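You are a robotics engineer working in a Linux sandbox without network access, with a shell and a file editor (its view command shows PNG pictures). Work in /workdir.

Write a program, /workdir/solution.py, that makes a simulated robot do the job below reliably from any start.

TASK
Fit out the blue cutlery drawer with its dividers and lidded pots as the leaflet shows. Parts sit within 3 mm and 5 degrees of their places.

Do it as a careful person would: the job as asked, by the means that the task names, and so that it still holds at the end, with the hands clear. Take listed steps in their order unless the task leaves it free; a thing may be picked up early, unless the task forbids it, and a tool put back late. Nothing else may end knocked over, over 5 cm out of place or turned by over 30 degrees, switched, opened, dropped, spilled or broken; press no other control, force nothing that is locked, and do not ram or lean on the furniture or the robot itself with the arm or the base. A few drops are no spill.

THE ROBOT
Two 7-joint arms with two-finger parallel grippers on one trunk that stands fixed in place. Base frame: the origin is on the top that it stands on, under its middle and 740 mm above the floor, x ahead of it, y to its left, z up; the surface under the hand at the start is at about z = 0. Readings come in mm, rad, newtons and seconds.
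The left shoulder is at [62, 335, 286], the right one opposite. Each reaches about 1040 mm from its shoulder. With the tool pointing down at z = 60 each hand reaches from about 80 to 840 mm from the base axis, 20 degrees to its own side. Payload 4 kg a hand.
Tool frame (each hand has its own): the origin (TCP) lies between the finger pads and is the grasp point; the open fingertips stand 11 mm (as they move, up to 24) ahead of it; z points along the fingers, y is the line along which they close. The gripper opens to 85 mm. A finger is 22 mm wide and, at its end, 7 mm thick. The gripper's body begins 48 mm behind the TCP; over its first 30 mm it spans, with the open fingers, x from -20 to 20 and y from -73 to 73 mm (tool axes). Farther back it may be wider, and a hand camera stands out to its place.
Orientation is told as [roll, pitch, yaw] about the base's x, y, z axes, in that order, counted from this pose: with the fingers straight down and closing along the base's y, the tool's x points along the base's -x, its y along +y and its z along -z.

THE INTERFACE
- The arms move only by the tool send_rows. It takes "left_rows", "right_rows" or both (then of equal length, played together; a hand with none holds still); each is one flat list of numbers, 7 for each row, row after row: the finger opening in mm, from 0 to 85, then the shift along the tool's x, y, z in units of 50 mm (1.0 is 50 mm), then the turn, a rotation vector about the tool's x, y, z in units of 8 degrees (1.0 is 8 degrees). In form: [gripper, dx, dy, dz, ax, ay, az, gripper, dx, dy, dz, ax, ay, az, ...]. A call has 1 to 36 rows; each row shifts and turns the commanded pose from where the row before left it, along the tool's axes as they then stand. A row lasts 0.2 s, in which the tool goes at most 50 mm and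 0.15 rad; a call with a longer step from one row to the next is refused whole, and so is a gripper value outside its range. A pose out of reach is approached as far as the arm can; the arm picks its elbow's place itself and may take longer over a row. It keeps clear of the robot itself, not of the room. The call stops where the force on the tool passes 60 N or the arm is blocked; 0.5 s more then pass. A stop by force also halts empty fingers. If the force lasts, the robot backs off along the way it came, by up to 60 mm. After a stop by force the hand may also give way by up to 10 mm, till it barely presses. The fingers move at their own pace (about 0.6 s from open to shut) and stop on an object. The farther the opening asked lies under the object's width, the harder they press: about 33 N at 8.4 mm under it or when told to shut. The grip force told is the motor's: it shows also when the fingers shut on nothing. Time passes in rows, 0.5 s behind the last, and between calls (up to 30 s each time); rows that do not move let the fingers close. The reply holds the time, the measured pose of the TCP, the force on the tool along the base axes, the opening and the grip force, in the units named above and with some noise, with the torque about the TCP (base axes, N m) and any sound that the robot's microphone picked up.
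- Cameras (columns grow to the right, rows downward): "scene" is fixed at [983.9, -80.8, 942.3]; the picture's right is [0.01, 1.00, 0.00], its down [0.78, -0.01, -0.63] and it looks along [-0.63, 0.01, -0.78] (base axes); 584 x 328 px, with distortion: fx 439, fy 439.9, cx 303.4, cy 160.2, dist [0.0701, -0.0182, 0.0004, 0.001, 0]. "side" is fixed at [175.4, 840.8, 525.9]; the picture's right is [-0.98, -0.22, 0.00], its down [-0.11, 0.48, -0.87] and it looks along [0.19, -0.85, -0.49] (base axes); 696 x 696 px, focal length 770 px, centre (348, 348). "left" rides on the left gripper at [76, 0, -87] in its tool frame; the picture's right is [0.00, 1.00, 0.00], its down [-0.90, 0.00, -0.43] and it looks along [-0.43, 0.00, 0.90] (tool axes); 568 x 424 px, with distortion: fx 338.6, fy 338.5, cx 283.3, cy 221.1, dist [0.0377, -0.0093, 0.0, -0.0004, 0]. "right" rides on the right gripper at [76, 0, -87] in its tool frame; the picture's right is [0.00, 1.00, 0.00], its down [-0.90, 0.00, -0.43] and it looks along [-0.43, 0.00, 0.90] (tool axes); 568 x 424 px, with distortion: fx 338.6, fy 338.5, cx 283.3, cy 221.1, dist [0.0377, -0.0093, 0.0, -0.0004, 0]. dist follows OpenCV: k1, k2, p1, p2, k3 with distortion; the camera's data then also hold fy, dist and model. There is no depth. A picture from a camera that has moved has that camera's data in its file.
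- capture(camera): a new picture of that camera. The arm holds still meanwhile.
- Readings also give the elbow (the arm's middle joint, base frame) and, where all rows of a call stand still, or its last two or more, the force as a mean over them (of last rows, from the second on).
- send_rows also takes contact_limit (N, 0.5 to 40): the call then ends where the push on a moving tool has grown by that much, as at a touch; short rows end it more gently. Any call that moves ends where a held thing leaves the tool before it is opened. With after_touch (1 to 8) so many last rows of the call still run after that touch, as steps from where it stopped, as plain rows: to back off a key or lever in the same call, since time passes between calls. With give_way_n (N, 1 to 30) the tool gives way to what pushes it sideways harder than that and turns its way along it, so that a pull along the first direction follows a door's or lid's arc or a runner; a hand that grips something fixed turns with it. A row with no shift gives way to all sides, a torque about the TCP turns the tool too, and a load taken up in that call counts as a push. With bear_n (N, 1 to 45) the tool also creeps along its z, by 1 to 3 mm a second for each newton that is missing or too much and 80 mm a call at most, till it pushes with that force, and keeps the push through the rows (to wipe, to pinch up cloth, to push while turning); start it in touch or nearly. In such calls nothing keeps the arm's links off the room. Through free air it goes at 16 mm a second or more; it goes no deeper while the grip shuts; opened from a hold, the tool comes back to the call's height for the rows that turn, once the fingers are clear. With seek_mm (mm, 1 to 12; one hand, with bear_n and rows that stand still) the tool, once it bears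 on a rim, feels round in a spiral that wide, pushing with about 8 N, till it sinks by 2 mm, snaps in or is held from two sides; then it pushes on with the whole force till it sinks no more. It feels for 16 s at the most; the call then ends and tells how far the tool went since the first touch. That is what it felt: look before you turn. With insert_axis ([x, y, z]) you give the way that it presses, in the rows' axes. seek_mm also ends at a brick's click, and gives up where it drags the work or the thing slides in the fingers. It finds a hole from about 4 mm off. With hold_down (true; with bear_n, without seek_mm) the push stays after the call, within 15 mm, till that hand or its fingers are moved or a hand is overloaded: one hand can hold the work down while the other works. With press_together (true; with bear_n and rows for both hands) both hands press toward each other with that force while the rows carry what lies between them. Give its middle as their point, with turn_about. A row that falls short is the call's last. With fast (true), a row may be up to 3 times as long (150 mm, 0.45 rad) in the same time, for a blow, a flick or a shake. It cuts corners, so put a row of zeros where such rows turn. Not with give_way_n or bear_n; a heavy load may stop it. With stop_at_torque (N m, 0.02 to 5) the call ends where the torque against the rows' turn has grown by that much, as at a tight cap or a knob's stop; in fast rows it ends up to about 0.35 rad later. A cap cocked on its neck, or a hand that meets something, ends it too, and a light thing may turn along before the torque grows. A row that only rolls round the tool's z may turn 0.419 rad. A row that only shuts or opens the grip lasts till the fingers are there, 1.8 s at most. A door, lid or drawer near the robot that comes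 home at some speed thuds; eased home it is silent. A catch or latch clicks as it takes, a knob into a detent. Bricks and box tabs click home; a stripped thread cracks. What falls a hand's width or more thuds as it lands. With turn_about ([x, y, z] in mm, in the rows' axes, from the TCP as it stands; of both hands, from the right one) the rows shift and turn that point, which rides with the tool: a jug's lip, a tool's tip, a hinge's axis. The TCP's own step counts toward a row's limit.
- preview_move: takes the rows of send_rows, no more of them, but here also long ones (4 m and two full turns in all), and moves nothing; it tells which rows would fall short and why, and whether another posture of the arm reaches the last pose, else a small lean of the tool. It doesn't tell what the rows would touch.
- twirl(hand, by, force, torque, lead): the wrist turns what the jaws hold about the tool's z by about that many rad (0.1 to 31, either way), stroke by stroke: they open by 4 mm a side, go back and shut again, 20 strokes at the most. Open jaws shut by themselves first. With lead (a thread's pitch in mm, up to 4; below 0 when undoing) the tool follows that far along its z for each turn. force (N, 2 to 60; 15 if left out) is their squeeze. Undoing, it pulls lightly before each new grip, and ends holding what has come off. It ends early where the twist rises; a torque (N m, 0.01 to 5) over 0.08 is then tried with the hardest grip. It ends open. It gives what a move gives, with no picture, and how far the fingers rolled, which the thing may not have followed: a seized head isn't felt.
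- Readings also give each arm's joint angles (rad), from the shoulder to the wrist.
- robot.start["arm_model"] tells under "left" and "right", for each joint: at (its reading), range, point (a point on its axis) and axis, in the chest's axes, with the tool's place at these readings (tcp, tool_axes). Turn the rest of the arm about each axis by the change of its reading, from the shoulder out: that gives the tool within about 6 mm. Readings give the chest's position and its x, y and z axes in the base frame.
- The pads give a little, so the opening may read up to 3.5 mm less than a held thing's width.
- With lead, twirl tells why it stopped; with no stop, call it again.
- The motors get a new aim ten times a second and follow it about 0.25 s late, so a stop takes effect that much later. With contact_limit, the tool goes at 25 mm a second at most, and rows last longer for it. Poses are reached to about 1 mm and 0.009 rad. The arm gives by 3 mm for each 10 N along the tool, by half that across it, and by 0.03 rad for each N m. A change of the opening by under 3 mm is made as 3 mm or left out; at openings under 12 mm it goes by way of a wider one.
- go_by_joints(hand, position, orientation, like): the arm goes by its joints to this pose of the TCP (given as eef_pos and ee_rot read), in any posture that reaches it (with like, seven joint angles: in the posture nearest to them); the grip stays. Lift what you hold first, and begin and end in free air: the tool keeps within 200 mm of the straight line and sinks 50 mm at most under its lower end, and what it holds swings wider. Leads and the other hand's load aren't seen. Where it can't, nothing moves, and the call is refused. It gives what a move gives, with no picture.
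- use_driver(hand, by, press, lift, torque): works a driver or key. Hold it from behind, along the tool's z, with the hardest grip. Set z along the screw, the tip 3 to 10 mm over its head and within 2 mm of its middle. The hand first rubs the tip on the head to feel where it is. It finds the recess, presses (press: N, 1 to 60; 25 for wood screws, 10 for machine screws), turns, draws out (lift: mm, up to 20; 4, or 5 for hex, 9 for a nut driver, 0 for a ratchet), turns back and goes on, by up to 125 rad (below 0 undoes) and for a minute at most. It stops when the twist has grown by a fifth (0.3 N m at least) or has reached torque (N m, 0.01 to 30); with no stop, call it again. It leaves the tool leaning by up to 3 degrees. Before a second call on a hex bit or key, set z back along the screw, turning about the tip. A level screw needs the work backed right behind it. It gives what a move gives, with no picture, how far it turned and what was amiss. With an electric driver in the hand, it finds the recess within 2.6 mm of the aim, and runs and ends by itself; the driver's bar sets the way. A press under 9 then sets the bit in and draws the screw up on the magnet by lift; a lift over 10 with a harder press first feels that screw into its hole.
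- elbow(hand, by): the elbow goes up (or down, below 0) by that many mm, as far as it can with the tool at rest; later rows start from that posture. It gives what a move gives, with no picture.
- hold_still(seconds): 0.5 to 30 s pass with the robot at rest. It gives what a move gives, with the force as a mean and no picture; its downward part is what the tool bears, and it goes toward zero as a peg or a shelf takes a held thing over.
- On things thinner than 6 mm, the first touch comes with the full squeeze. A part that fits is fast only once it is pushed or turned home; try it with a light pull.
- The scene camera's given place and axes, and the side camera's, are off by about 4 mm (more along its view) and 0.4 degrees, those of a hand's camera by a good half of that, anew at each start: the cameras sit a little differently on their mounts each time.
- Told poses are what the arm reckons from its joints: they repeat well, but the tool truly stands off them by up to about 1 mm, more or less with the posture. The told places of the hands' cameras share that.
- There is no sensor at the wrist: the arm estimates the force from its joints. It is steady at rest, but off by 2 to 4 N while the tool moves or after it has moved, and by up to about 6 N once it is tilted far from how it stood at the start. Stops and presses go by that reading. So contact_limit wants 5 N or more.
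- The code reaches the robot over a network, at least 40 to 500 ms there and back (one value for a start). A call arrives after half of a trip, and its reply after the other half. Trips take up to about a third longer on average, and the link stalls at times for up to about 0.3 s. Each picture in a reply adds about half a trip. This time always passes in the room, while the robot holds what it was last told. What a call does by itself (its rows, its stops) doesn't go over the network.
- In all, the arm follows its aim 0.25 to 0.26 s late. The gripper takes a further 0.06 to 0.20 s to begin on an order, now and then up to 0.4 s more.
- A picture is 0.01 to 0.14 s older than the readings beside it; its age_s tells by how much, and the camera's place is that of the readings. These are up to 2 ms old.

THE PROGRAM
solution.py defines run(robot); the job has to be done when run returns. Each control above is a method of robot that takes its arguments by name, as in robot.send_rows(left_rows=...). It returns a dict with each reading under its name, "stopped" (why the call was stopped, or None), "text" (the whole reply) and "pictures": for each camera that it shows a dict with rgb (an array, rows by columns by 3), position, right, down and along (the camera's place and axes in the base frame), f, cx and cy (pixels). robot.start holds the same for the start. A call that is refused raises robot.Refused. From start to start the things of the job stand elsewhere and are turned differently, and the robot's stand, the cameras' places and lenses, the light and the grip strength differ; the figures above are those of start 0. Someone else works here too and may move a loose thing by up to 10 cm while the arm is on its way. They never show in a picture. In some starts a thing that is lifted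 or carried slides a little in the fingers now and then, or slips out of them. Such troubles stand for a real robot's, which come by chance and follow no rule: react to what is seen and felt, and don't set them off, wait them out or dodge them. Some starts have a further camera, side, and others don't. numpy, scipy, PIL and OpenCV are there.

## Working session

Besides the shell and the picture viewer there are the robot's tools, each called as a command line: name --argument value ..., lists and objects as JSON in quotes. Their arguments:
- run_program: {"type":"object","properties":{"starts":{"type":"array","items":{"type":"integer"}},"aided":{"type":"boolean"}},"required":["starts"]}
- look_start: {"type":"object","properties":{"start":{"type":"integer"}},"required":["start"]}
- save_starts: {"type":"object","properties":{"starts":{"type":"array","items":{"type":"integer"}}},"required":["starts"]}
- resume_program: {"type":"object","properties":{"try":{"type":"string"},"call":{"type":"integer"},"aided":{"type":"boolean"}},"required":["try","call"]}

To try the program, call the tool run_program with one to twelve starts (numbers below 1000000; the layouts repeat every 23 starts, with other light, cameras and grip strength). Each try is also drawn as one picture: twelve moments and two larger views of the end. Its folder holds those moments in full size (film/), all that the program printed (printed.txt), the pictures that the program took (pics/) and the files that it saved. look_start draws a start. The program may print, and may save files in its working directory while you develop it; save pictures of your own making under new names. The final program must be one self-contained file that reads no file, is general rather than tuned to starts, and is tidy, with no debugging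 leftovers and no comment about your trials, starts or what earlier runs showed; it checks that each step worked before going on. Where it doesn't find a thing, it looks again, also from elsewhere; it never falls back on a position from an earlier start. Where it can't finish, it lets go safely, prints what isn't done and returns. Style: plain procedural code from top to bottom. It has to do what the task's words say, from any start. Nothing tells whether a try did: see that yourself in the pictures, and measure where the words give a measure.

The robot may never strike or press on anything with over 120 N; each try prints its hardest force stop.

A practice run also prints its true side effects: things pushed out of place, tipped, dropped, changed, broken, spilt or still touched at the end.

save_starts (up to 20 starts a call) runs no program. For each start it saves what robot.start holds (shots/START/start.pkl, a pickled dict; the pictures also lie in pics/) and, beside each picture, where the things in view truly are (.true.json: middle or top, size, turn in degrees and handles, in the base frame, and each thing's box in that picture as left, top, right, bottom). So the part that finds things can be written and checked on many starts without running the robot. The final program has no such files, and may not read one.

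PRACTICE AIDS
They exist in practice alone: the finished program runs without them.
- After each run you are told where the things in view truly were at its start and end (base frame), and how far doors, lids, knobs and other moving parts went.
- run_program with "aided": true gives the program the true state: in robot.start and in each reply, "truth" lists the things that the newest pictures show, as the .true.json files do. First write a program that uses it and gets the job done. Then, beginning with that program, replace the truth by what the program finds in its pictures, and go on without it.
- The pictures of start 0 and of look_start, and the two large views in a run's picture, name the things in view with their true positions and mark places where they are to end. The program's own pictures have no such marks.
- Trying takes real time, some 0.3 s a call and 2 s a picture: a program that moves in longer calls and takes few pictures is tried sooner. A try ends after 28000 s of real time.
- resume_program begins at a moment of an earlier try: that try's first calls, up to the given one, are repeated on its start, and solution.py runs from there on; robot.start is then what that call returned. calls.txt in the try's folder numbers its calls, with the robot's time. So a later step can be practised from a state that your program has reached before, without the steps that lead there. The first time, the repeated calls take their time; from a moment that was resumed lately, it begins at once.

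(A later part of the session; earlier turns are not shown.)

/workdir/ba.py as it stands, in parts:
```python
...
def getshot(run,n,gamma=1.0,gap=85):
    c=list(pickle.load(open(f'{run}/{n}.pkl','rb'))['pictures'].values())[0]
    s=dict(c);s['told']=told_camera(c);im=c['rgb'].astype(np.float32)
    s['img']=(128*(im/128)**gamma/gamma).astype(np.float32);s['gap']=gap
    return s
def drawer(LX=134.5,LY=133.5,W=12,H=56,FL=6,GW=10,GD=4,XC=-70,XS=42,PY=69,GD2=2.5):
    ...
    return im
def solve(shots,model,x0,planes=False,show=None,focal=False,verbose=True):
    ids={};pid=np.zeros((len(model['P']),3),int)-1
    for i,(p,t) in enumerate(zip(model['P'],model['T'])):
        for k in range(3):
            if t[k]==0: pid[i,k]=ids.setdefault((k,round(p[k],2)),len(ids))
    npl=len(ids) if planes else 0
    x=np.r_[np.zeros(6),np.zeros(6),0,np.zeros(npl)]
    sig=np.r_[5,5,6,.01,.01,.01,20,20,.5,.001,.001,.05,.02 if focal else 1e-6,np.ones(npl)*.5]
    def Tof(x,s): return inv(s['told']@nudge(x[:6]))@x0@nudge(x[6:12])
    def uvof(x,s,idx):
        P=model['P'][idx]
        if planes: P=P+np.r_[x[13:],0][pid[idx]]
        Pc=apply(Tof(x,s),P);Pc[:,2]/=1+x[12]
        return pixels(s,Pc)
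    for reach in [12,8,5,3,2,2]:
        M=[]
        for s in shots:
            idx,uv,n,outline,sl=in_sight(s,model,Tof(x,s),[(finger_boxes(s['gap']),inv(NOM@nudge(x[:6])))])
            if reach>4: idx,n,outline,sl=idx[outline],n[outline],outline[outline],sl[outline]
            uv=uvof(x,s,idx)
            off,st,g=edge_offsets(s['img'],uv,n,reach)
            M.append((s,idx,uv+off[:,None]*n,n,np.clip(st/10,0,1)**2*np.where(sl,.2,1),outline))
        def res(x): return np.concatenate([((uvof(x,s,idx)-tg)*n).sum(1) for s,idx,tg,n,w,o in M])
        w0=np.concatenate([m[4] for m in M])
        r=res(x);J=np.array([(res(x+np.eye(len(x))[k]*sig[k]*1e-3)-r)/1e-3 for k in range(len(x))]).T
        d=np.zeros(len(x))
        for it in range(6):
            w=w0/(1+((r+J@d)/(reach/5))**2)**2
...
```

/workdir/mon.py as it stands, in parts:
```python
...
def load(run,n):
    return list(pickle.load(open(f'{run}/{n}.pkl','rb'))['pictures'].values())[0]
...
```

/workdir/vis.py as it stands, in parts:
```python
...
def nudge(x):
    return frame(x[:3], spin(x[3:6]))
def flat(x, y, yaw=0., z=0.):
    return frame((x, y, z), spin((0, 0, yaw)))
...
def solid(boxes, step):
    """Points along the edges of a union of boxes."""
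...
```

View /workdir/pics/a.png

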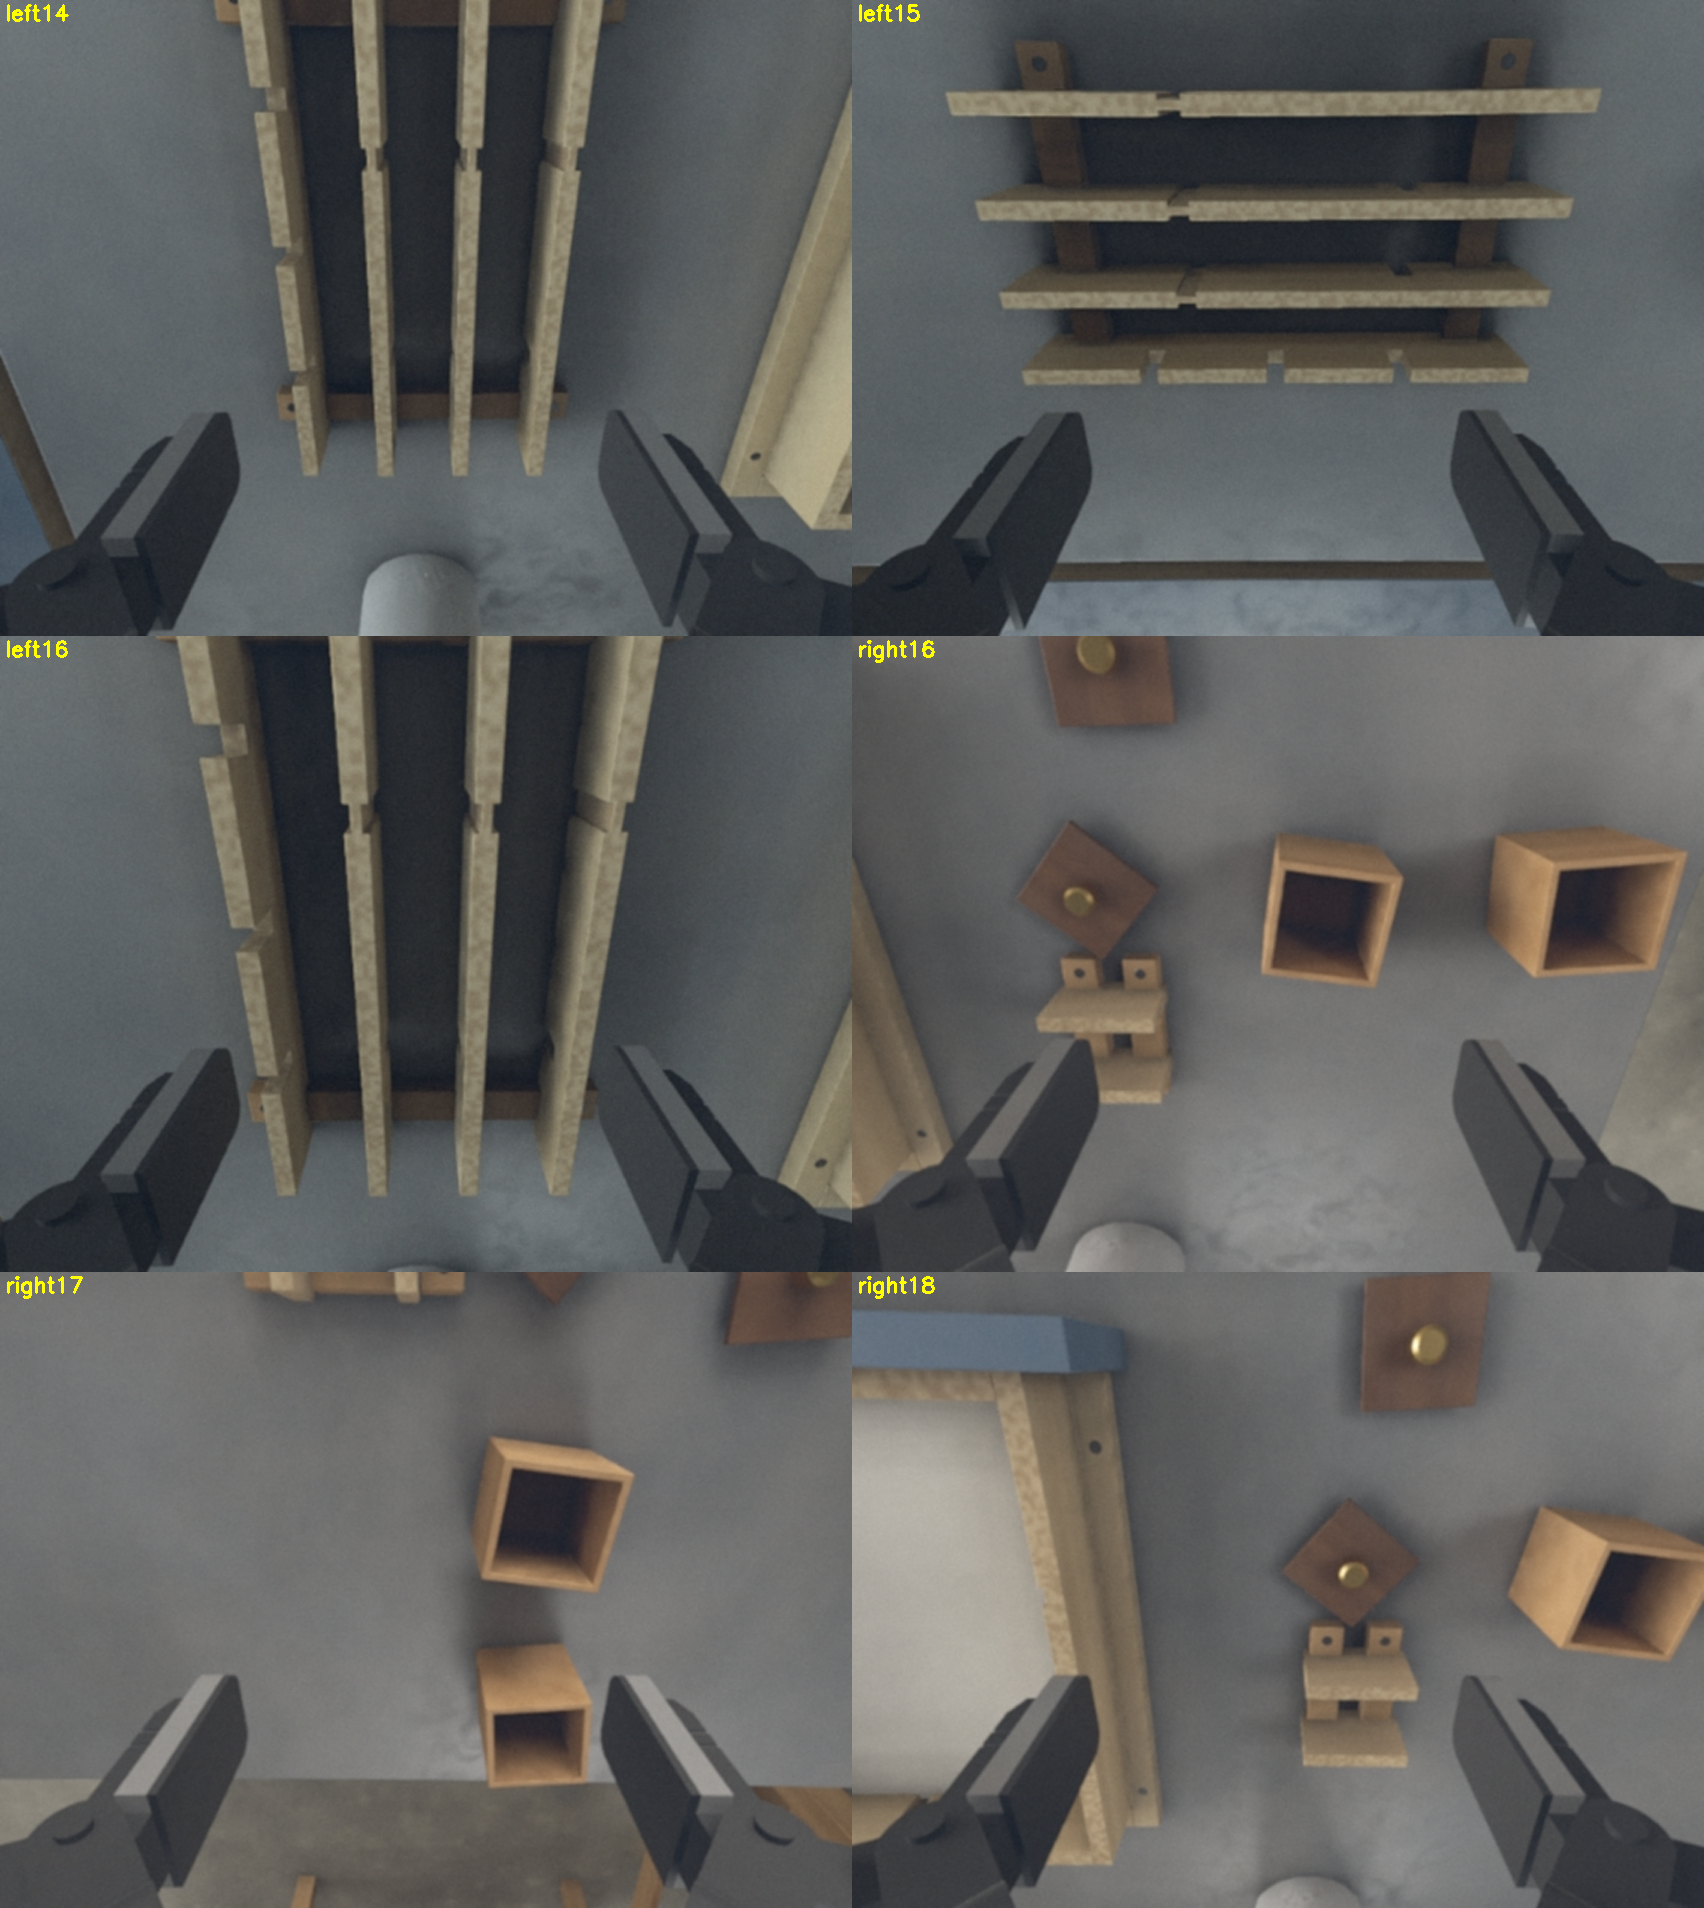

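```bash
cd /workdir; cat > t2.py <<'E'
from ba import *
import json,glob
def long_b():
    return [[(-138,-75),(-4.5,4.5),(0,45)],[(-75,-65),(-4.5,4.5),(22.5,45)],[(-65,40),(-4.5,4.5),(0,45)],[(40,50),(-2,2),(0,45)],[(50,138),(-4.5,4.5),(0,45)]]
def cross_b():
    xs=[-137,-74,-64,-5,5,64,74,137]
    return [[(a,b),(-4.5,4.5),(0,22.5 if i%2 else 45)] for i,(a,b) in enumerate(zip(xs,xs[1:]))]
def pot_b(a=28.5,b=24.5):
    return [[(-a,a),(-a,a),(0,4)],[(-a,a),(b,a),(4,64)],[(-a,a),(-a,-b),(4,64)],[(b,a),(-b,b),(4,64)],[(-a,-b),(-b,b),(4,64)]]
def lid_b(): return [[(-28.5,28.5),(-28.5,28.5),(5,10)]]
M={'long divider':solid(long_b(),2),'cross divider':solid(cross_b(),2),'beech pot':solid(pot_b(),3),'walnut lid':solid(lid_b(),3),'short divider':solid([[(-32,32),(-4.5,4.5),(0,45)]],2)}
model=solid(drawer(XS=45,H=57.3,FL=8),5)
allp={}
for st,c in [(0,(340,-50)),(2,(340,-50)),(3,(290,0)),(5,(340,-50))]:
    things={}
    for f in glob.glob(f'shots/{st}/pics/*.true.json'):
        for t in json.load(open(f))['things']: things[(t['name'],*t['centre'])]=t
    for h in ['left','right']:
        shots=[getshot(f'runs/009_start{st}',f'{h}{k}') for k in range(13)]
        x,_=solve(shots,model,flat(*c),False,None,verbose=False)
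        shots=[getshot(f'runs/009_start{st}',f'{h}{k}') for k in range(13,17 if h=='left' else 19)]
        for s in shots: s['told']=s['told']@nudge(x[:6])
        for t in things.values():
            if t['name'] in M and (t['centre'][1]>0)==(h=='left'):
                yaw=0 if t['name']=='long divider' else t['yaw']
                print(t['name'],end=' ')
                y,pl=solve(shots,M[t['name']],flat(*t['centre'][:2],np.radians(yaw)),True,None,mount=.1)
                allp.setdefault(t['name'],[]).append(pl)
for n,a in allp.items():
  print(n)
  for k in sorted(a[0]):
    v=np.array([p[k] for p in a]); print('  ',k[0],k[1],v[:,0],round(np.median(v[:,0])+k[1],2),round(v[:,1].mean(),2))
E
sed -i 's/focal=False,verbose=True):/focal=False,verbose=True,mount=1.):/; s/    def Tof(x,s): return/    sig[:6]*=mount\n    def Tof(x,s): return/; s/for reach in \[12,8,5,3,2,2\]/for reach in [12,8,5,3,2,2][0 if mount==1 else 3:]/' ba.py; time python3 t2.py
```

```text
cross divider mount [-0.3   0.09 -0.41] [ 0.28  1.54 -1.79] obj [ 0.84 -0.46 -0.17] [-0.11  0.47  0.6 ] f -0.0 rms 0.15 inl 0.7 1913
long divider mount [-0.34  0.07 -0.23] [ 0.12  1.45 -1.84] obj [ 0.74 -0.42 -0.13] [-1.58  0.67  0.86] f -0.0 rms 0.168 inl 0.63 1638
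long divider mount [-0.18 -0.24 -0.22] [-0.28  0.61 -0.89] obj [ 0.95 -0.56 -0.06] [-1.82 -0.04 -0.39] f 0.0 rms 0.149 inl 0.67 1632
long divider mount [-0.56 -0.42 -0.42] [ 0.09  2.22 -1.15] obj [ 1.07 -0.68 -0.06] [-0.08  0.51  0.87] f 0.0 rms 0.169 inl 0.56 1696
short divider mount [ 0.32 -0.15 -1.09] [-0.91 -0.27 -0.72] obj [0.9  0.69 0.02] [-0.08  0.16 -0.38] f -0.0 rms 0.161 inl 0.64 720
beech pot Traceback (most recent call last):
  File "/workdir/t2.py", line 27, in <module>
    y,pl=solve(shots,M[t['name']],flat(*t['centre'][:2],np.radians(yaw)),True,None,mount=.1)
         ~~~~~^^^^^^^^^^^^^^^^^^^^^^^^^^^^^^^^^^^^^^^^^^^^^^^^^^^^^^^^^^^^^^^^^^^^^^^^^^^^^^
  File "/workdir/ba.py", line 46, in solve
    off,st,g=edge_offsets(s['img'],uv,n,reach)
             ~~~~~~~~~~~~^^^^^^^^^^^^^^^^^^^^^
  File "/workdir/vis.py", line 100, in edge_offsets
    prof = prof + cv2.remap(img, q[..., 0], q[..., 1], cv2.INTER_LINEAR, borderMode=cv2.BORDER_REPLICATE) / 5
                  ~~~~~~~~~^^^^^^^^^^^^^^^^^^^^^^^^^^^^^^^^^^^^^^^^^^^^^^^^^^^^^^^^^^^^^^^^^^^^^^^^^^^^^^
cv2.error: OpenCV(4.12.0) /io/opencv/modules/imgproc/src/imgwarp.cpp:1703: error: (-215:Assertion failed) !_map1.empty() in function 'remap'


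real	0m2.380s
user	0m2.530s
sys	0m0.158s
```

```bash
cd /workdir; sed -i 's/            uv=uvof(x,s,idx)$/            if len(idx)==0: continue\n            uv=uvof(x,s,idx)/' ba.py; time python3 t2.py | tail -90
```

```text
short divider mount [ 0.32 -0.15 -1.09] [-0.91 -0.27 -0.72] obj [0.9  0.69 0.02] [-0.08  0.16 -0.38] f -0.0 rms 0.161 inl 0.64 720
beech pot mount [-0.08  0.18 -0.61] [-0.43  0.92  0.35] obj [-1.3  -0.61 -0.33] [ 0.04 -0.36  0.3 ] f -0.0 rms 0.152 inl 0.67 1152
walnut lid mount [-0.03 -0.08 -0.34] [-0.06  0.29 -0.2 ] obj [ 0.3  -1.95 -0.07] [-0.01  0.01  7.06] f -0.0 rms 0.197 inl 0.49 379
short divider mount [ 0.05  0.06 -0.65] [-0.06  0.42 -0.69] obj [ 0.95  0.74 -0.14] [-0.25 -0.    2.05] f -0.0 rms 0.182 inl 0.55 757
beech pot mount [-0.04  0.11 -0.4 ] [0.44 1.52 0.11] obj [-1.42 -1.29  0.05] [-0.78  0.32 -1.51] f -0.0 rms 0.176 inl 0.61 1281
walnut lid mount [0.58 0.33 0.07] [-0.61  1.    0.5 ] obj [ 0.89 -2.24 -0.04] [ 0.02 -0.03 -3.84] f 0.0 rms 0.195 inl 0.48 244
cross divider mount [ 0.27  0.1  -0.76] [-0.36 -0.27  1.1 ] obj [ 0.7   0.99 -0.51] [ 0.2  -0.04 -2.99] f -0.0 rms 0.174 inl 0.63 1933
long divider mount [ 0.07  0.03 -0.84] [ 0.28  1.46 -0.  ] obj [ 0.31  0.73 -0.5 ] [-2.57 -0.38 -1.22] f -0.0 rms 0.164 inl 0.64 1601
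long divider mount [ 0.21  0.15 -0.23] [-0.36 -1.17  0.75] obj [ 0.52  1.16 -0.24] [-1.61 -0.21 -2.57] f 0.0 rms 0.175 inl 0.58 1643
long divider mount [-0.56  0.29 -0.06] [-0.02 -0.77  0.76] obj [-0.02  1.85 -0.17] [ 0.12  0.55 -2.26] f 0.0 rms 0.191 inl 0.53 1681
short divider mount [-0.02  0.07 -1.02] [-0.98  0.3  -0.28] obj [-0.26  0.6   0.09] [-0.24 -0.21 -3.01] f -0.0 rms 0.155 inl 0.67 720
beech pot mount [ 0.1   0.15 -1.25] [-0.72  0.76 -0.91] obj [-0.59 -0.38 -0.11] [ 0.34  0.12 -2.73] f -0.0 rms 0.168 inl 0.62 1051
walnut lid mount [-0.27  0.2  -0.63] [-0.53  0.48  0.03] obj [ 0.79  0.24 -0.15] [-0.02  0.06 -2.37] f -0.0 rms 0.162 inl 0.68 464
short divider mount [-0.15  0.02 -1.1 ] [-1.36  0.39 -0.17] obj [-0.14  0.53  0.18] [-0.11 -0.04 -2.25] f -0.0 rms 0.165 inl 0.6 757
beech pot mount [ 0.27 -0.1  -0.98] [0.23 0.85 1.47] obj [-1.54  0.04  0.48] [ 0.8   0.6  -2.49] f -0.0 rms 0.191 inl 0.52 1004
walnut lid mount [ 0.   -0.1  -0.38] [-0.45 -0.4  -0.05] obj [-1.22  0.2  -0.01] [ 0.11 -0.07 -7.51] f -0.0 rms 0.16 inl 0.65 349
cross divider mount [ 0.06  0.21 -0.92] [-0.43 -0.26  1.92] obj [ 0.74  1.16 -0.5 ] [-0.8  -0.24 -2.01] f 0.0 rms 0.16 inl 0.68 1907
long divider mount [-0.35  0.37 -0.74] [0.12 1.78 0.16] obj [ 0.37  0.92 -0.44] [-3.75 -0.04  0.73] f -0.0 rms 0.171 inl 0.63 1629
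long divider mount [ 0.03  0.27 -0.1 ] [-0.22 -0.34  1.04] obj [ 0.71  1.   -0.2 ] [-2.09 -0.55 -0.79] f -0.0 rms 0.167 inl 0.61 1629
long divider mount [-0.39  0.29 -0.06] [ 0.08 -0.8   0.59] obj [ 0.42  1.56 -0.11] [ 0.81 -0.2  -0.31] f 0.0 rms 0.172 inl 0.58 1672
short divider mount [-0.   -0.07 -0.61] [-1.46 -0.75  1.1 ] obj [-1.35  0.59  0.01] [-0.11 -0.12 -0.15] f -0.0 rms 0.139 inl 0.7 544
beech pot mount [-0.25  0.08 -0.23] [0.19 0.5  1.41] obj [ 0.9  -1.86 -0.08] [ 0.17  0.23 -5.34] f -0.0 rms 0.147 inl 0.65 1094
walnut lid mount [-0.    0.03 -0.03] [-0.12  0.02  0.07] obj [ 1.29 -1.33 -0.05] [-0.02 -0.03 -0.7 ] f -0.0 rms 0.097 inl 0.79 91
short divider mount [ 0.    0.07 -0.44] [-0.85 -0.42  1.41] obj [-1.1   0.8  -0.19] [-0.07  0.16 -3.43] f -0.0 rms 0.147 inl 0.67 553
beech pot mount [-0.32 -0.22 -1.1 ] [-1.67  0.49  1.09] obj [-0.66  0.01 -0.33] [ 0.89 -0.05 -5.93] f -0.0 rms 0.165 inl 0.61 1262
walnut lid mount [ 0.   -0.05 -0.21] [-1.11  0.17  0.95] obj [-0.33  0.   -0.06] [ 0.01 -0.01  5.08] f 0.0 rms 0.158 inl 0.66 307
cross divider mount [-0.33 -0.02 -1.18] [-0.92  1.46  1.17] obj [ 0.74  1.51 -0.64] [-0.44  0.42 -1.62] f 0.0 rms 0.154 inl 0.69 1913
long divider mount [ 0.05 -0.32 -1.18] [0.45 4.2  0.35] obj [-0.61  0.02 -0.48] [-3.75  0.92  0.49] f -0.0 rms 0.159 inl 0.65 1644
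long divider mount [-0.42  0.02 -0.16] [-0.7   1.54  1.32] obj [0.7  1.07 0.  ] [-1.25 -0.21 -1.13] f -0.0 rms 0.171 inl 0.59 1639
long divider mount [-0.28 -0.17  0.19] [0.68 1.09 1.  ] obj [1.19 1.23 0.09] [ 0.38 -0.27 -0.7 ] f -0.0 rms 0.164 inl 0.6 1682
short divider mount [ 0.49  0.31 -0.22] [ 0.63 -0.52  0.73] obj [-0.42  0.27 -0.31] [-0.11 -0.5   1.25] f -0.0 rms 0.131 inl 0.71 726
beech pot mount [ 0.14 -0.09 -0.23] [ 0.62 -0.1   0.35] obj [ 1.01  0.83 -0.16] [-0.31  0.05  5.32] f -0.0 rms 0.153 inl 0.63 711
walnut lid mount [ 0.15  0.14 -0.32] [ 0.5  -0.01  0.72] obj [ 0.34  0.18 -0.33] [ 0.01 -0.04 -1.03] f -0.0 rms 0.148 inl 0.68 339
short divider mount [-0.1   0.16 -0.8 ] [ 1.4  -0.83  0.74] obj [-1.13  0.92 -0.11] [-0.18 -0.25  3.17] f -0.0 rms 0.151 inl 0.66 741
beech pot mount [-0.    0.44 -0.24] [ 0.5   0.44 -0.07] obj [ 1.08  0.44 -0.24] [ 0.39  0.46 -1.09] f -0.0 rms 0.122 inl 0.79 414
walnut lid mount [-0.    0.08 -0.31] [-0.34 -0.18  0.51] obj [-0.68  0.45 -0.31] [-0.01  0.05  5.33] f -0.0 rms 0.147 inl 0.71 365
cross divider
   0 -137.0 [-0.05  0.14 -0.33 -0.57] -137.19 0.26
   0 -74.0 [ 0.15  0.12 -0.04 -0.1 ] -73.96 0.22
   0 -64.0 [-0.03  0.07 -0.19 -0.19] -64.11 0.22
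   0 -5.0 [0.25 0.12 0.17 0.03] -4.86 0.2
   0 5.0 [ 0.   -0.01 -0.01  0.16] 5.0 0.2
   0 64.0 [0.04 0.09 0.13 0.21] 64.11 0.21
   0 74.0 [-0.17 -0.13  0.2   0.33] 74.04 0.21
   0 137.0 [-0.21 -0.39  0.08  0.14] 136.94 0.25
   1 -4.5 [ 0.04 -0.02 -0.01 -0.03] -4.51 0.35
   1 4.5 [-0.05  0.02  0.01  0.03] 4.52 0.35
   2 0.0 [-0.1  -0.02 -0.4  -0.24] -0.17 0.3
   2 22.5 [-0.11 -0.35 -0.12 -0.36] 22.26 0.3
   2 45.0 [ 0.03 -0.14  0.02 -0.03] 44.99 0.28
long divider
   0 -138.0 [ 0.19  0.06  0.02  0.22  0.25 -0.3   0.11  0.21 -0.31  0.13  0.19 -0.08] -137.88 0.33
   0 -75.0 [-0.22 -0.11 -0.07  0.04 -0.48 -0.01  0.19  0.02  0.02  0.    0.02  0.03] -74.99 0.36
   0 -65.0 [ 0.    0.04  0.28  0.05  0.17 -0.09 -0.06  0.02 -0.05 -0.03  0.18 -0.13] -64.99 0.3
   0 40.0 [-0.11  0.22 -0.85 -0.25  0.31  0.01 -0.35  0.04  0.02 -0.07  0.02  0.05] 40.01 0.26
   0 50.0 [ 0.28 -0.01  0.55  0.29  0.04  0.16 -0.    0.14  0.23  0.31  0.07  0.06] 50.15 0.26
   0 138.0 [-0.14 -0.19  0.07 -0.36 -0.31  0.22  0.12 -0.43  0.09 -0.34 -0.48  0.05] 137.83 0.32
   1 -4.5 [-0.05 -0.09 -0.04 -0.09 -0.13  0.38 -0.03 -0.06  0.43 -0.02  0.02  0.44] -4.54 0.25
   1 -2.0 [-0.07 -0.07 -0.1  -0.15 -0.2   0.36  0.02 -0.1   0.36 -0.04 -0.02  0.38] -2.05 0.26
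   1 2.0 [ 0.06  0.07  0.16  0.1   0.19 -0.47 -0.01  0.08 -0.45  0.02 -0.12 -0.48] 2.04 0.26
   1 4.5 [ 0.05  0.08 -0.02  0.14  0.14 -0.27  0.03  0.08 -0.34  0.04  0.13 -0.34] 4.55 0.25
   2 0.0 [-0.12  0.06  0.55 -0.21  0.14 -0.6  -0.58 -0.06 -0.73 -1.38  0.21 -0.69] -0.17 0.36
   2 22.5 [ 0.   -0.    0.13 -0.   -0.02 -0.05  0.08 -0.05 -0.02  0.11  0.    0.05] 22.5 0.45
   2 45.0 [-0.02 -0.11 -0.73 -0.29 -0.37  0.48  0.07 -0.09  0.64  0.78 -0.21  0.73] 44.95 0.34
short divider
   0 -32.0 [ 0.03  0.19  0.04  0.11 -0.07 -0.01  0.25  0.19] -31.93 0.36
   0 32.0 [-0.03 -0.19 -0.04 -0.11  0.07  0.01 -0.25 -0.19] 31.93 0.36
   1 -4.5 [-0.01 -0.1   0.03 -0.01  0.05 -0.    0.04  0.03] -4.49 0.36
   1 4.5 [ 0.01  0.1  -0.03  0.01 -0.05  0.   -0.04 -0.03] 4.49 0.36
   2 0.0 [0.21 0.29 0.39 0.44 0.77 0.2  0.17 0.27] 0.28 0.35
   2 45.0 [-0.18 -0.43 -0.3  -0.27 -0.76 -0.39 -0.48 -0.37] 44.62 0.33
beech pot
   0 -28.5 [0.22 0.05 0.17 0.21 0.37 0.44 0.16 0.17] -28.31 0.27
   0 -24.5 [ 0.51  0.25 -0.01  0.05  0.22 -0.52 -0.04 -0.07] -24.48 0.27
   0 24.5 [-0.01 -0.16  0.03 -0.04 -0.41  0.77  0.23  0.14] 24.51 0.27
   0 28.5 [-0.72 -0.15 -0.18 -0.22 -0.19 -0.69 -0.35 -0.24] 28.27 0.27
   1 -28.5 [0.08 0.18 0.41 0.27 0.31 0.14 0.16 0.71] -28.27 0.26
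   1 -24.5 [ 0.03  0.06 -0.19 -0.16  0.08 -0.17  0.03 -0.81] -24.57 0.26
   1 24.5 [-0.04 -0.11  0.05  0.06 -0.07  0.1   0.01  0.66] 24.53 0.26
   1 28.5 [-0.06 -0.14 -0.26 -0.17 -0.32 -0.07 -0.19 -0.56] 28.32 0.26
   2 0.0 [ 0.16  0.09 -0.22  0.34  0.22 -0.12  0.16 -0.23] 0.13 0.38
   2 4.0 [-0.86  0.12  0.08  0.13  0.07 -0.17  0.03 -0.02] 4.05 0.43
   2 64.0 [ 0.37 -0.16  0.03 -0.   -0.36 -0.03 -0.35  0.01] 63.99 0.33
walnut lid
   0 -28.5 [-0.05 -0.24  0.76 -0.01  0.17  0.18  0.53  0.3 ] -28.32 0.38
   0 28.5 [ 0.05  0.24 -0.76  0.01 -0.17 -0.18 -0.54 -0.3 ] 28.32 0.38
   1 -28.5 [-0.1   0.12 -0.05  0.67  0.09  0.6   0.7   0.65] -28.14 0.38
   1 28.5 [ 0.1  -0.12  0.05 -0.67 -0.09 -0.6  -0.7  -0.65] 28.14 0.38
   2 5.0 [ 0.01 -0.13 -0.34  0.14  0.13 -0.16 -0.47 -0.8 ] 4.85 0.39
   2 10.0 [-0.07  0.09  0.2  -0.16 -0.19  0.1   0.14  0.49] 10.1 0.37
real	0m7.506s
user	0m8.703s
sys	0m0.191s
```

```bash
cd /workdir; cat > lay.py <<'E'
import json,glob,numpy as np,cv2
def layout(st):
    things={}
    for f in glob.glob(f'shots/{st}/pics/*.true.json'):
        for t in json.load(open(f))['things']: things[(t['name'],*t['centre'])]=t
    return list(things.values())
if __name__=='__main__':
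    ims=[]
    for st in range(23):
        im=np.full((330,420,3),255,np.uint8)
        P=lambda x,y:(int((520-y)/3),int((850-x)/3))
        for t in layout(st):
            a=np.radians(t['yaw']);c,s=np.cos(a),np.sin(a);l,w=t['size'][0]/2,t['size'][1]/2
            q=np.array([P(t['centre'][0]+c*i*l-s*j*w,t['centre'][1]+s*i*l+c*j*w) for i,j in [(1,1),(1,-1),(-1,-1),(-1,1)]])
            col={'beech pot':(0,140,255),'walnut lid':(0,0,150),'leaflet':(0,160,0)}.get(t['name'],(0,0,0))
            cv2.polylines(im,[q],True,col,1,cv2.LINE_AA)
        for y in (330,-330): cv2.circle(im,P(60,y),15,(128,128,128),-1)
        cv2.circle(im,P(60,-330),79,(200,200,200),1);cv2.circle(im,P(60,330),243,(200,200,200),1);cv2.circle(im,P(0,0),12,(0,0,0),-1)
        cv2.putText(im,str(st),(5,20),0,.6,(0,0,0),2);cv2.rectangle(im,(0,0),(419,329),(0,0,0));ims.append(im)
    ims.append(ims[0]*0)
    cv2.imwrite('pics/a.png',np.vstack([np.hstack(ims[i:i+4]) for i in range(0,24,4)]))
E
python3 lay.py
```

```text
(no output)
```

View /workdir/pics/a.png

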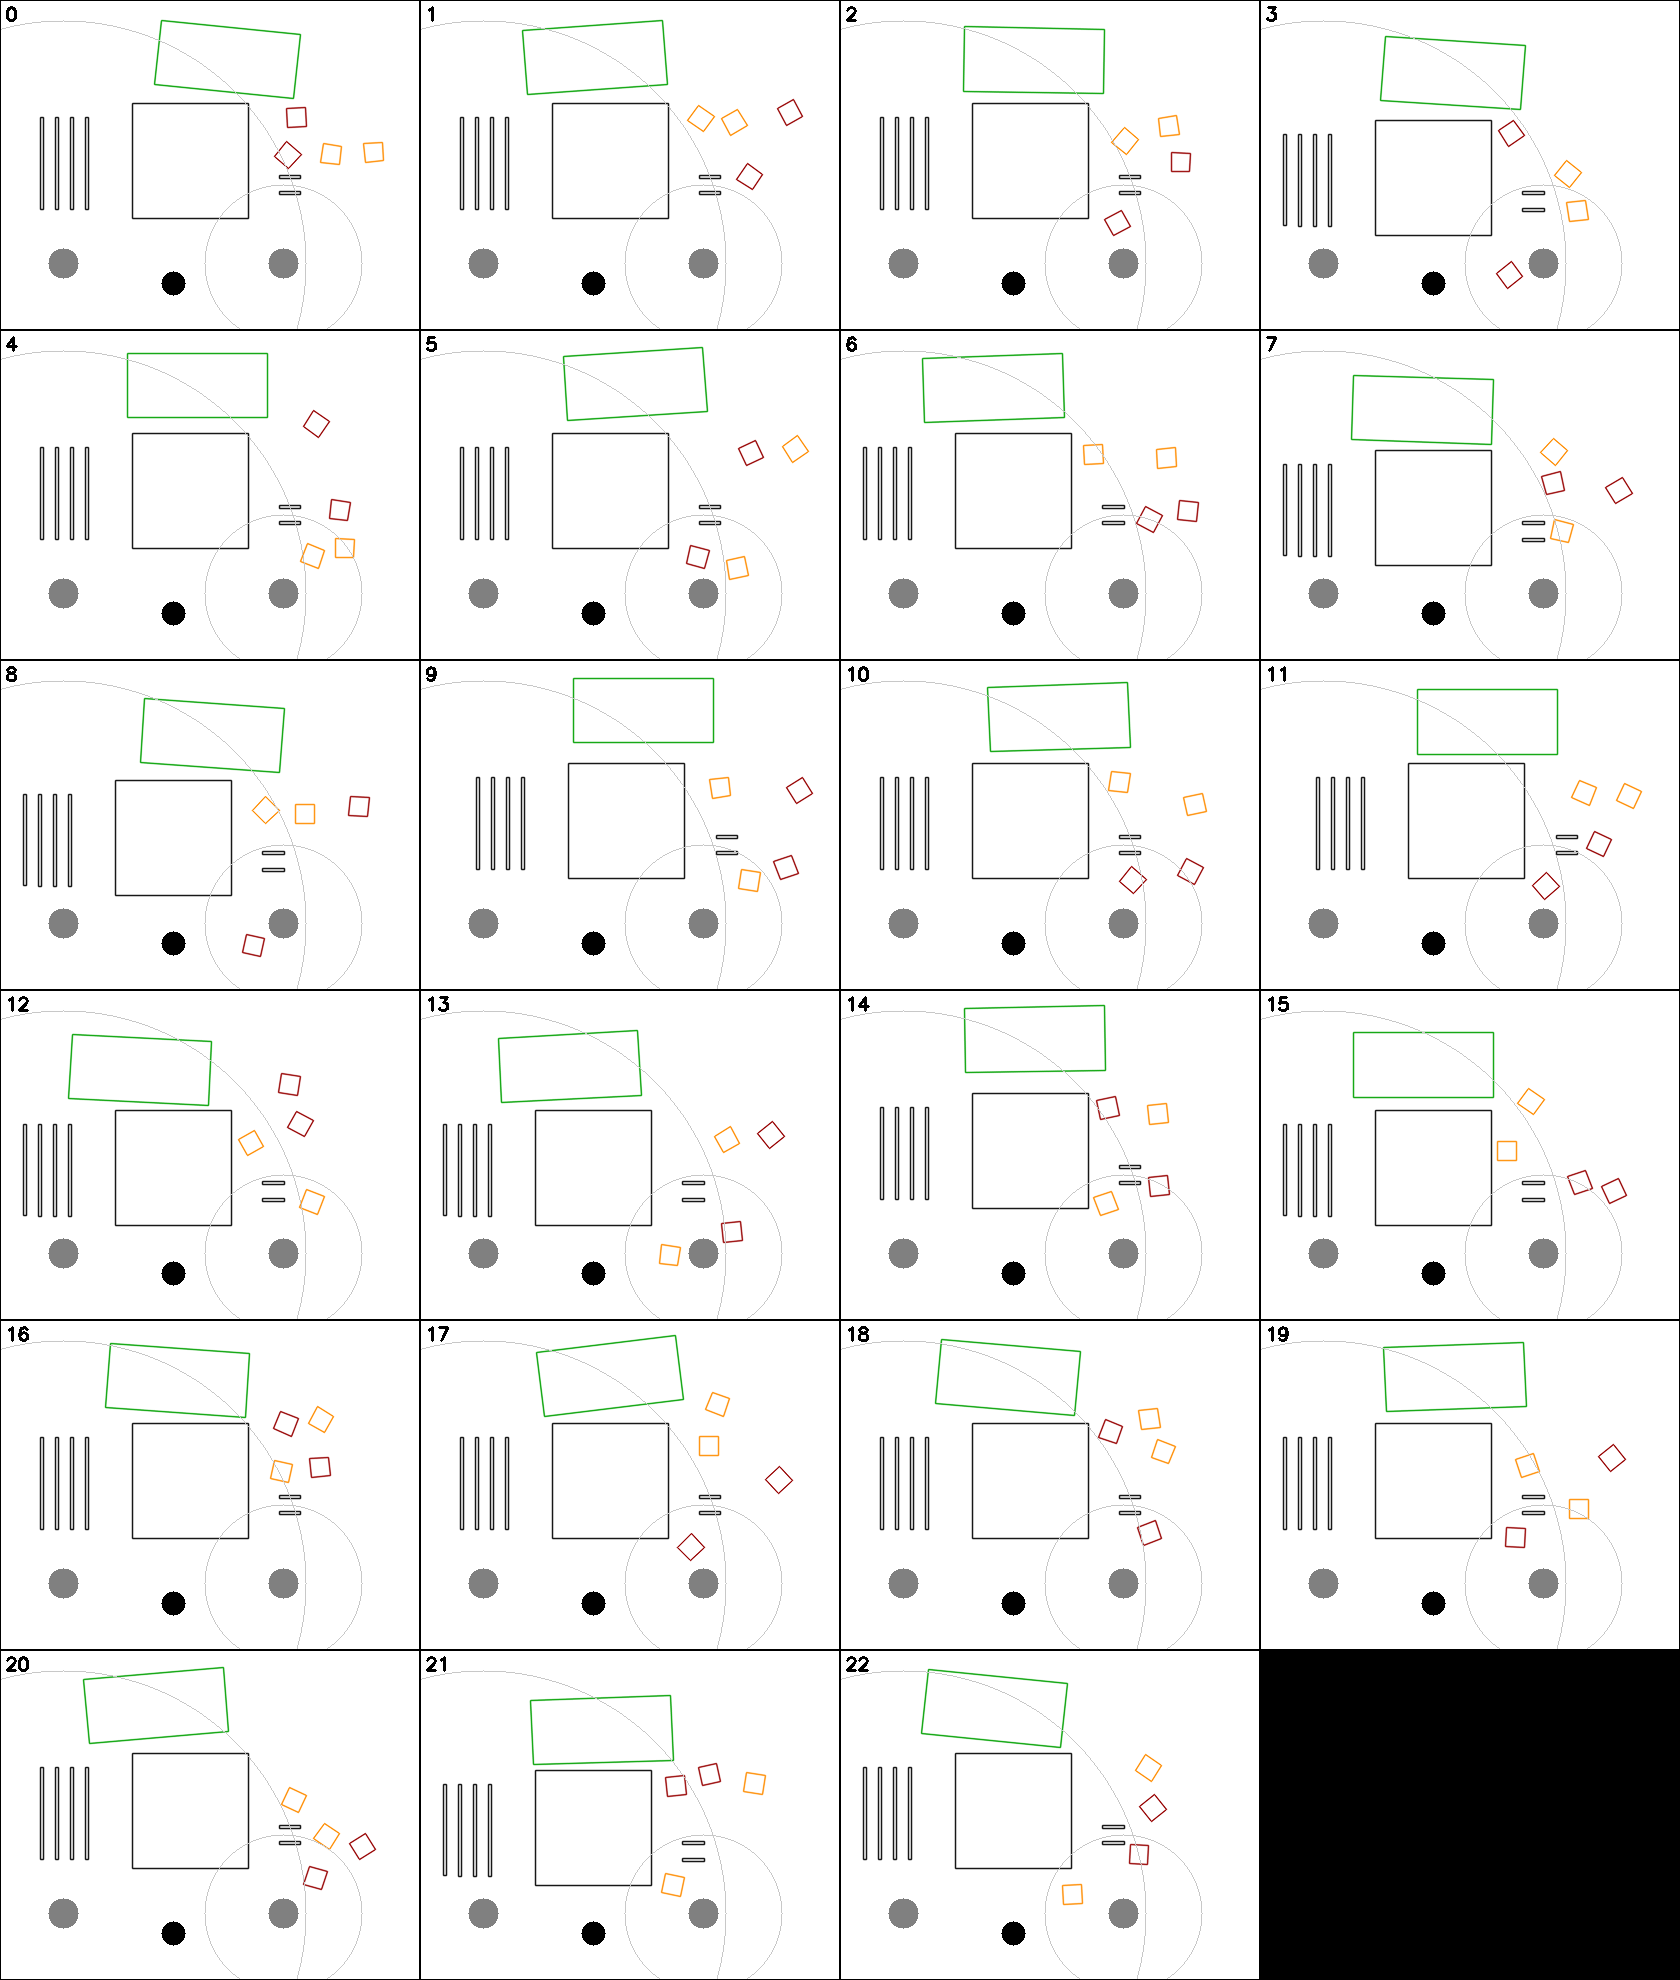

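```bash
cd /workdir; cat > t3.py <<'E'
from ba import *
model=solid(drawer(XS=45,H=57.3,FL=8),6)
subs={'0,1,3':[0,1,3],'7,6,4':[7,6,4],'12,6,4':[12,6,4],'12,7,6,4':[12,7,6,4],'12,1,6,4':[12,1,6,4],'12,3,1,8,10':[12,3,1,8,10],'12,6,4,8':[12,6,4,8]}
out={k:[] for k in subs}
for st,c in [(0,(340,-50)),(2,(340,-50)),(3,(290,0)),(5,(340,-50))]:
    for h in ['left','right']:
        shots=[getshot(f'runs/009_start{st}',f'{h}{k}') for k in range(13)]
        x,_=solve(shots,model,flat(*c),verbose=False)
        for k,s in subs.items():
            y,_=solve([shots[i] for i in s],model,flat(*c),verbose=False)
            out[k].append((y-x)[:12]*np.tile([1,1,1,1e3,1e3,1e3],2))
for k,v in out.items(): print(k.ljust(14),np.sqrt((np.array(v)**2).mean(0)))
import pickle
m=pickle.load(open('shots/5/start.pkl','rb'))['arm_model']['right']
for k,v in m.items(): print(k,np.round(v,3).tolist())
E
python3 t3.py
```

```text
0,1,3          [0.69 0.83 0.22 2.01 2.45 3.86 0.16 0.22 0.26 0.78 0.69 3.97]
7,6,4          [0.87 0.9  0.21 3.09 3.08 3.1  0.11 0.13 0.26 0.64 0.94 3.36]
12,6,4         [0.6  0.89 0.89 1.85 1.76 3.89 0.09 0.09 0.85 0.59 1.03 3.87]
12,7,6,4       [0.51 0.66 0.53 1.45 1.34 3.17 0.11 0.1  0.6  0.38 0.98 3.17]
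12,1,6,4       [0.44 0.86 0.87 1.69 1.81 5.18 0.09 0.1  0.82 0.67 1.07 5.27]
12,3,1,8,10    [0.47 0.88 0.63 1.74 0.97 0.63 0.18 0.16 0.58 0.99 1.04 0.68]
12,6,4,8       [0.64 0.79 0.8  1.79 0.96 5.36 0.09 0.12 0.72 0.8  0.77 5.  ]
at [0.088, 0.463, 0.799, 1.343, -0.328, 1.467, -2.452]
range [[-3.054, 3.054], [-2.199, 2.199], [-3.054, 3.054], [0.035, 2.531], [-3.054, 3.054], [-2.042, 2.042], [-3.054, 3.054]]
point [[60.0, -330.0, -128.3], [60.5, -335.4, 0.0], [154.7, -333.5, 188.3], [252.0, -320.4, 374.4], [415.5, -447.7, 351.3], [496.9, -514.7, 340.5], [497.3, -514.7, 173.1]]
axis [[0.0, 0.0, 1.0], [-0.088, 0.996, 0.0], [-0.445, -0.039, -0.895], [0.578, 0.751, -0.32], [-0.767, 0.634, 0.101], [0.637, 0.771, 0.0], [-0.002, 0.001, 1.0]]Traceback (most recent call last):
  File "/workdir/t3.py", line 15, in <module>
    for k,v in m.items(): print(k,np.round(v,3).tolist())
                                  ~~~~~~~~^^^^^
    return _wrapfunc(a, 'round', decimals=decimals, out=out)
    return _wrapit(obj, method, *args, **kwds)
    result = getattr(arr, method)(*args, **kwds)
numpy._core._exceptions._UFuncOutputCastingError: Cannot cast ufunc 'multiply' output from dtype('float64') to dtype('bool') with casting rule 'same_kind'
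```

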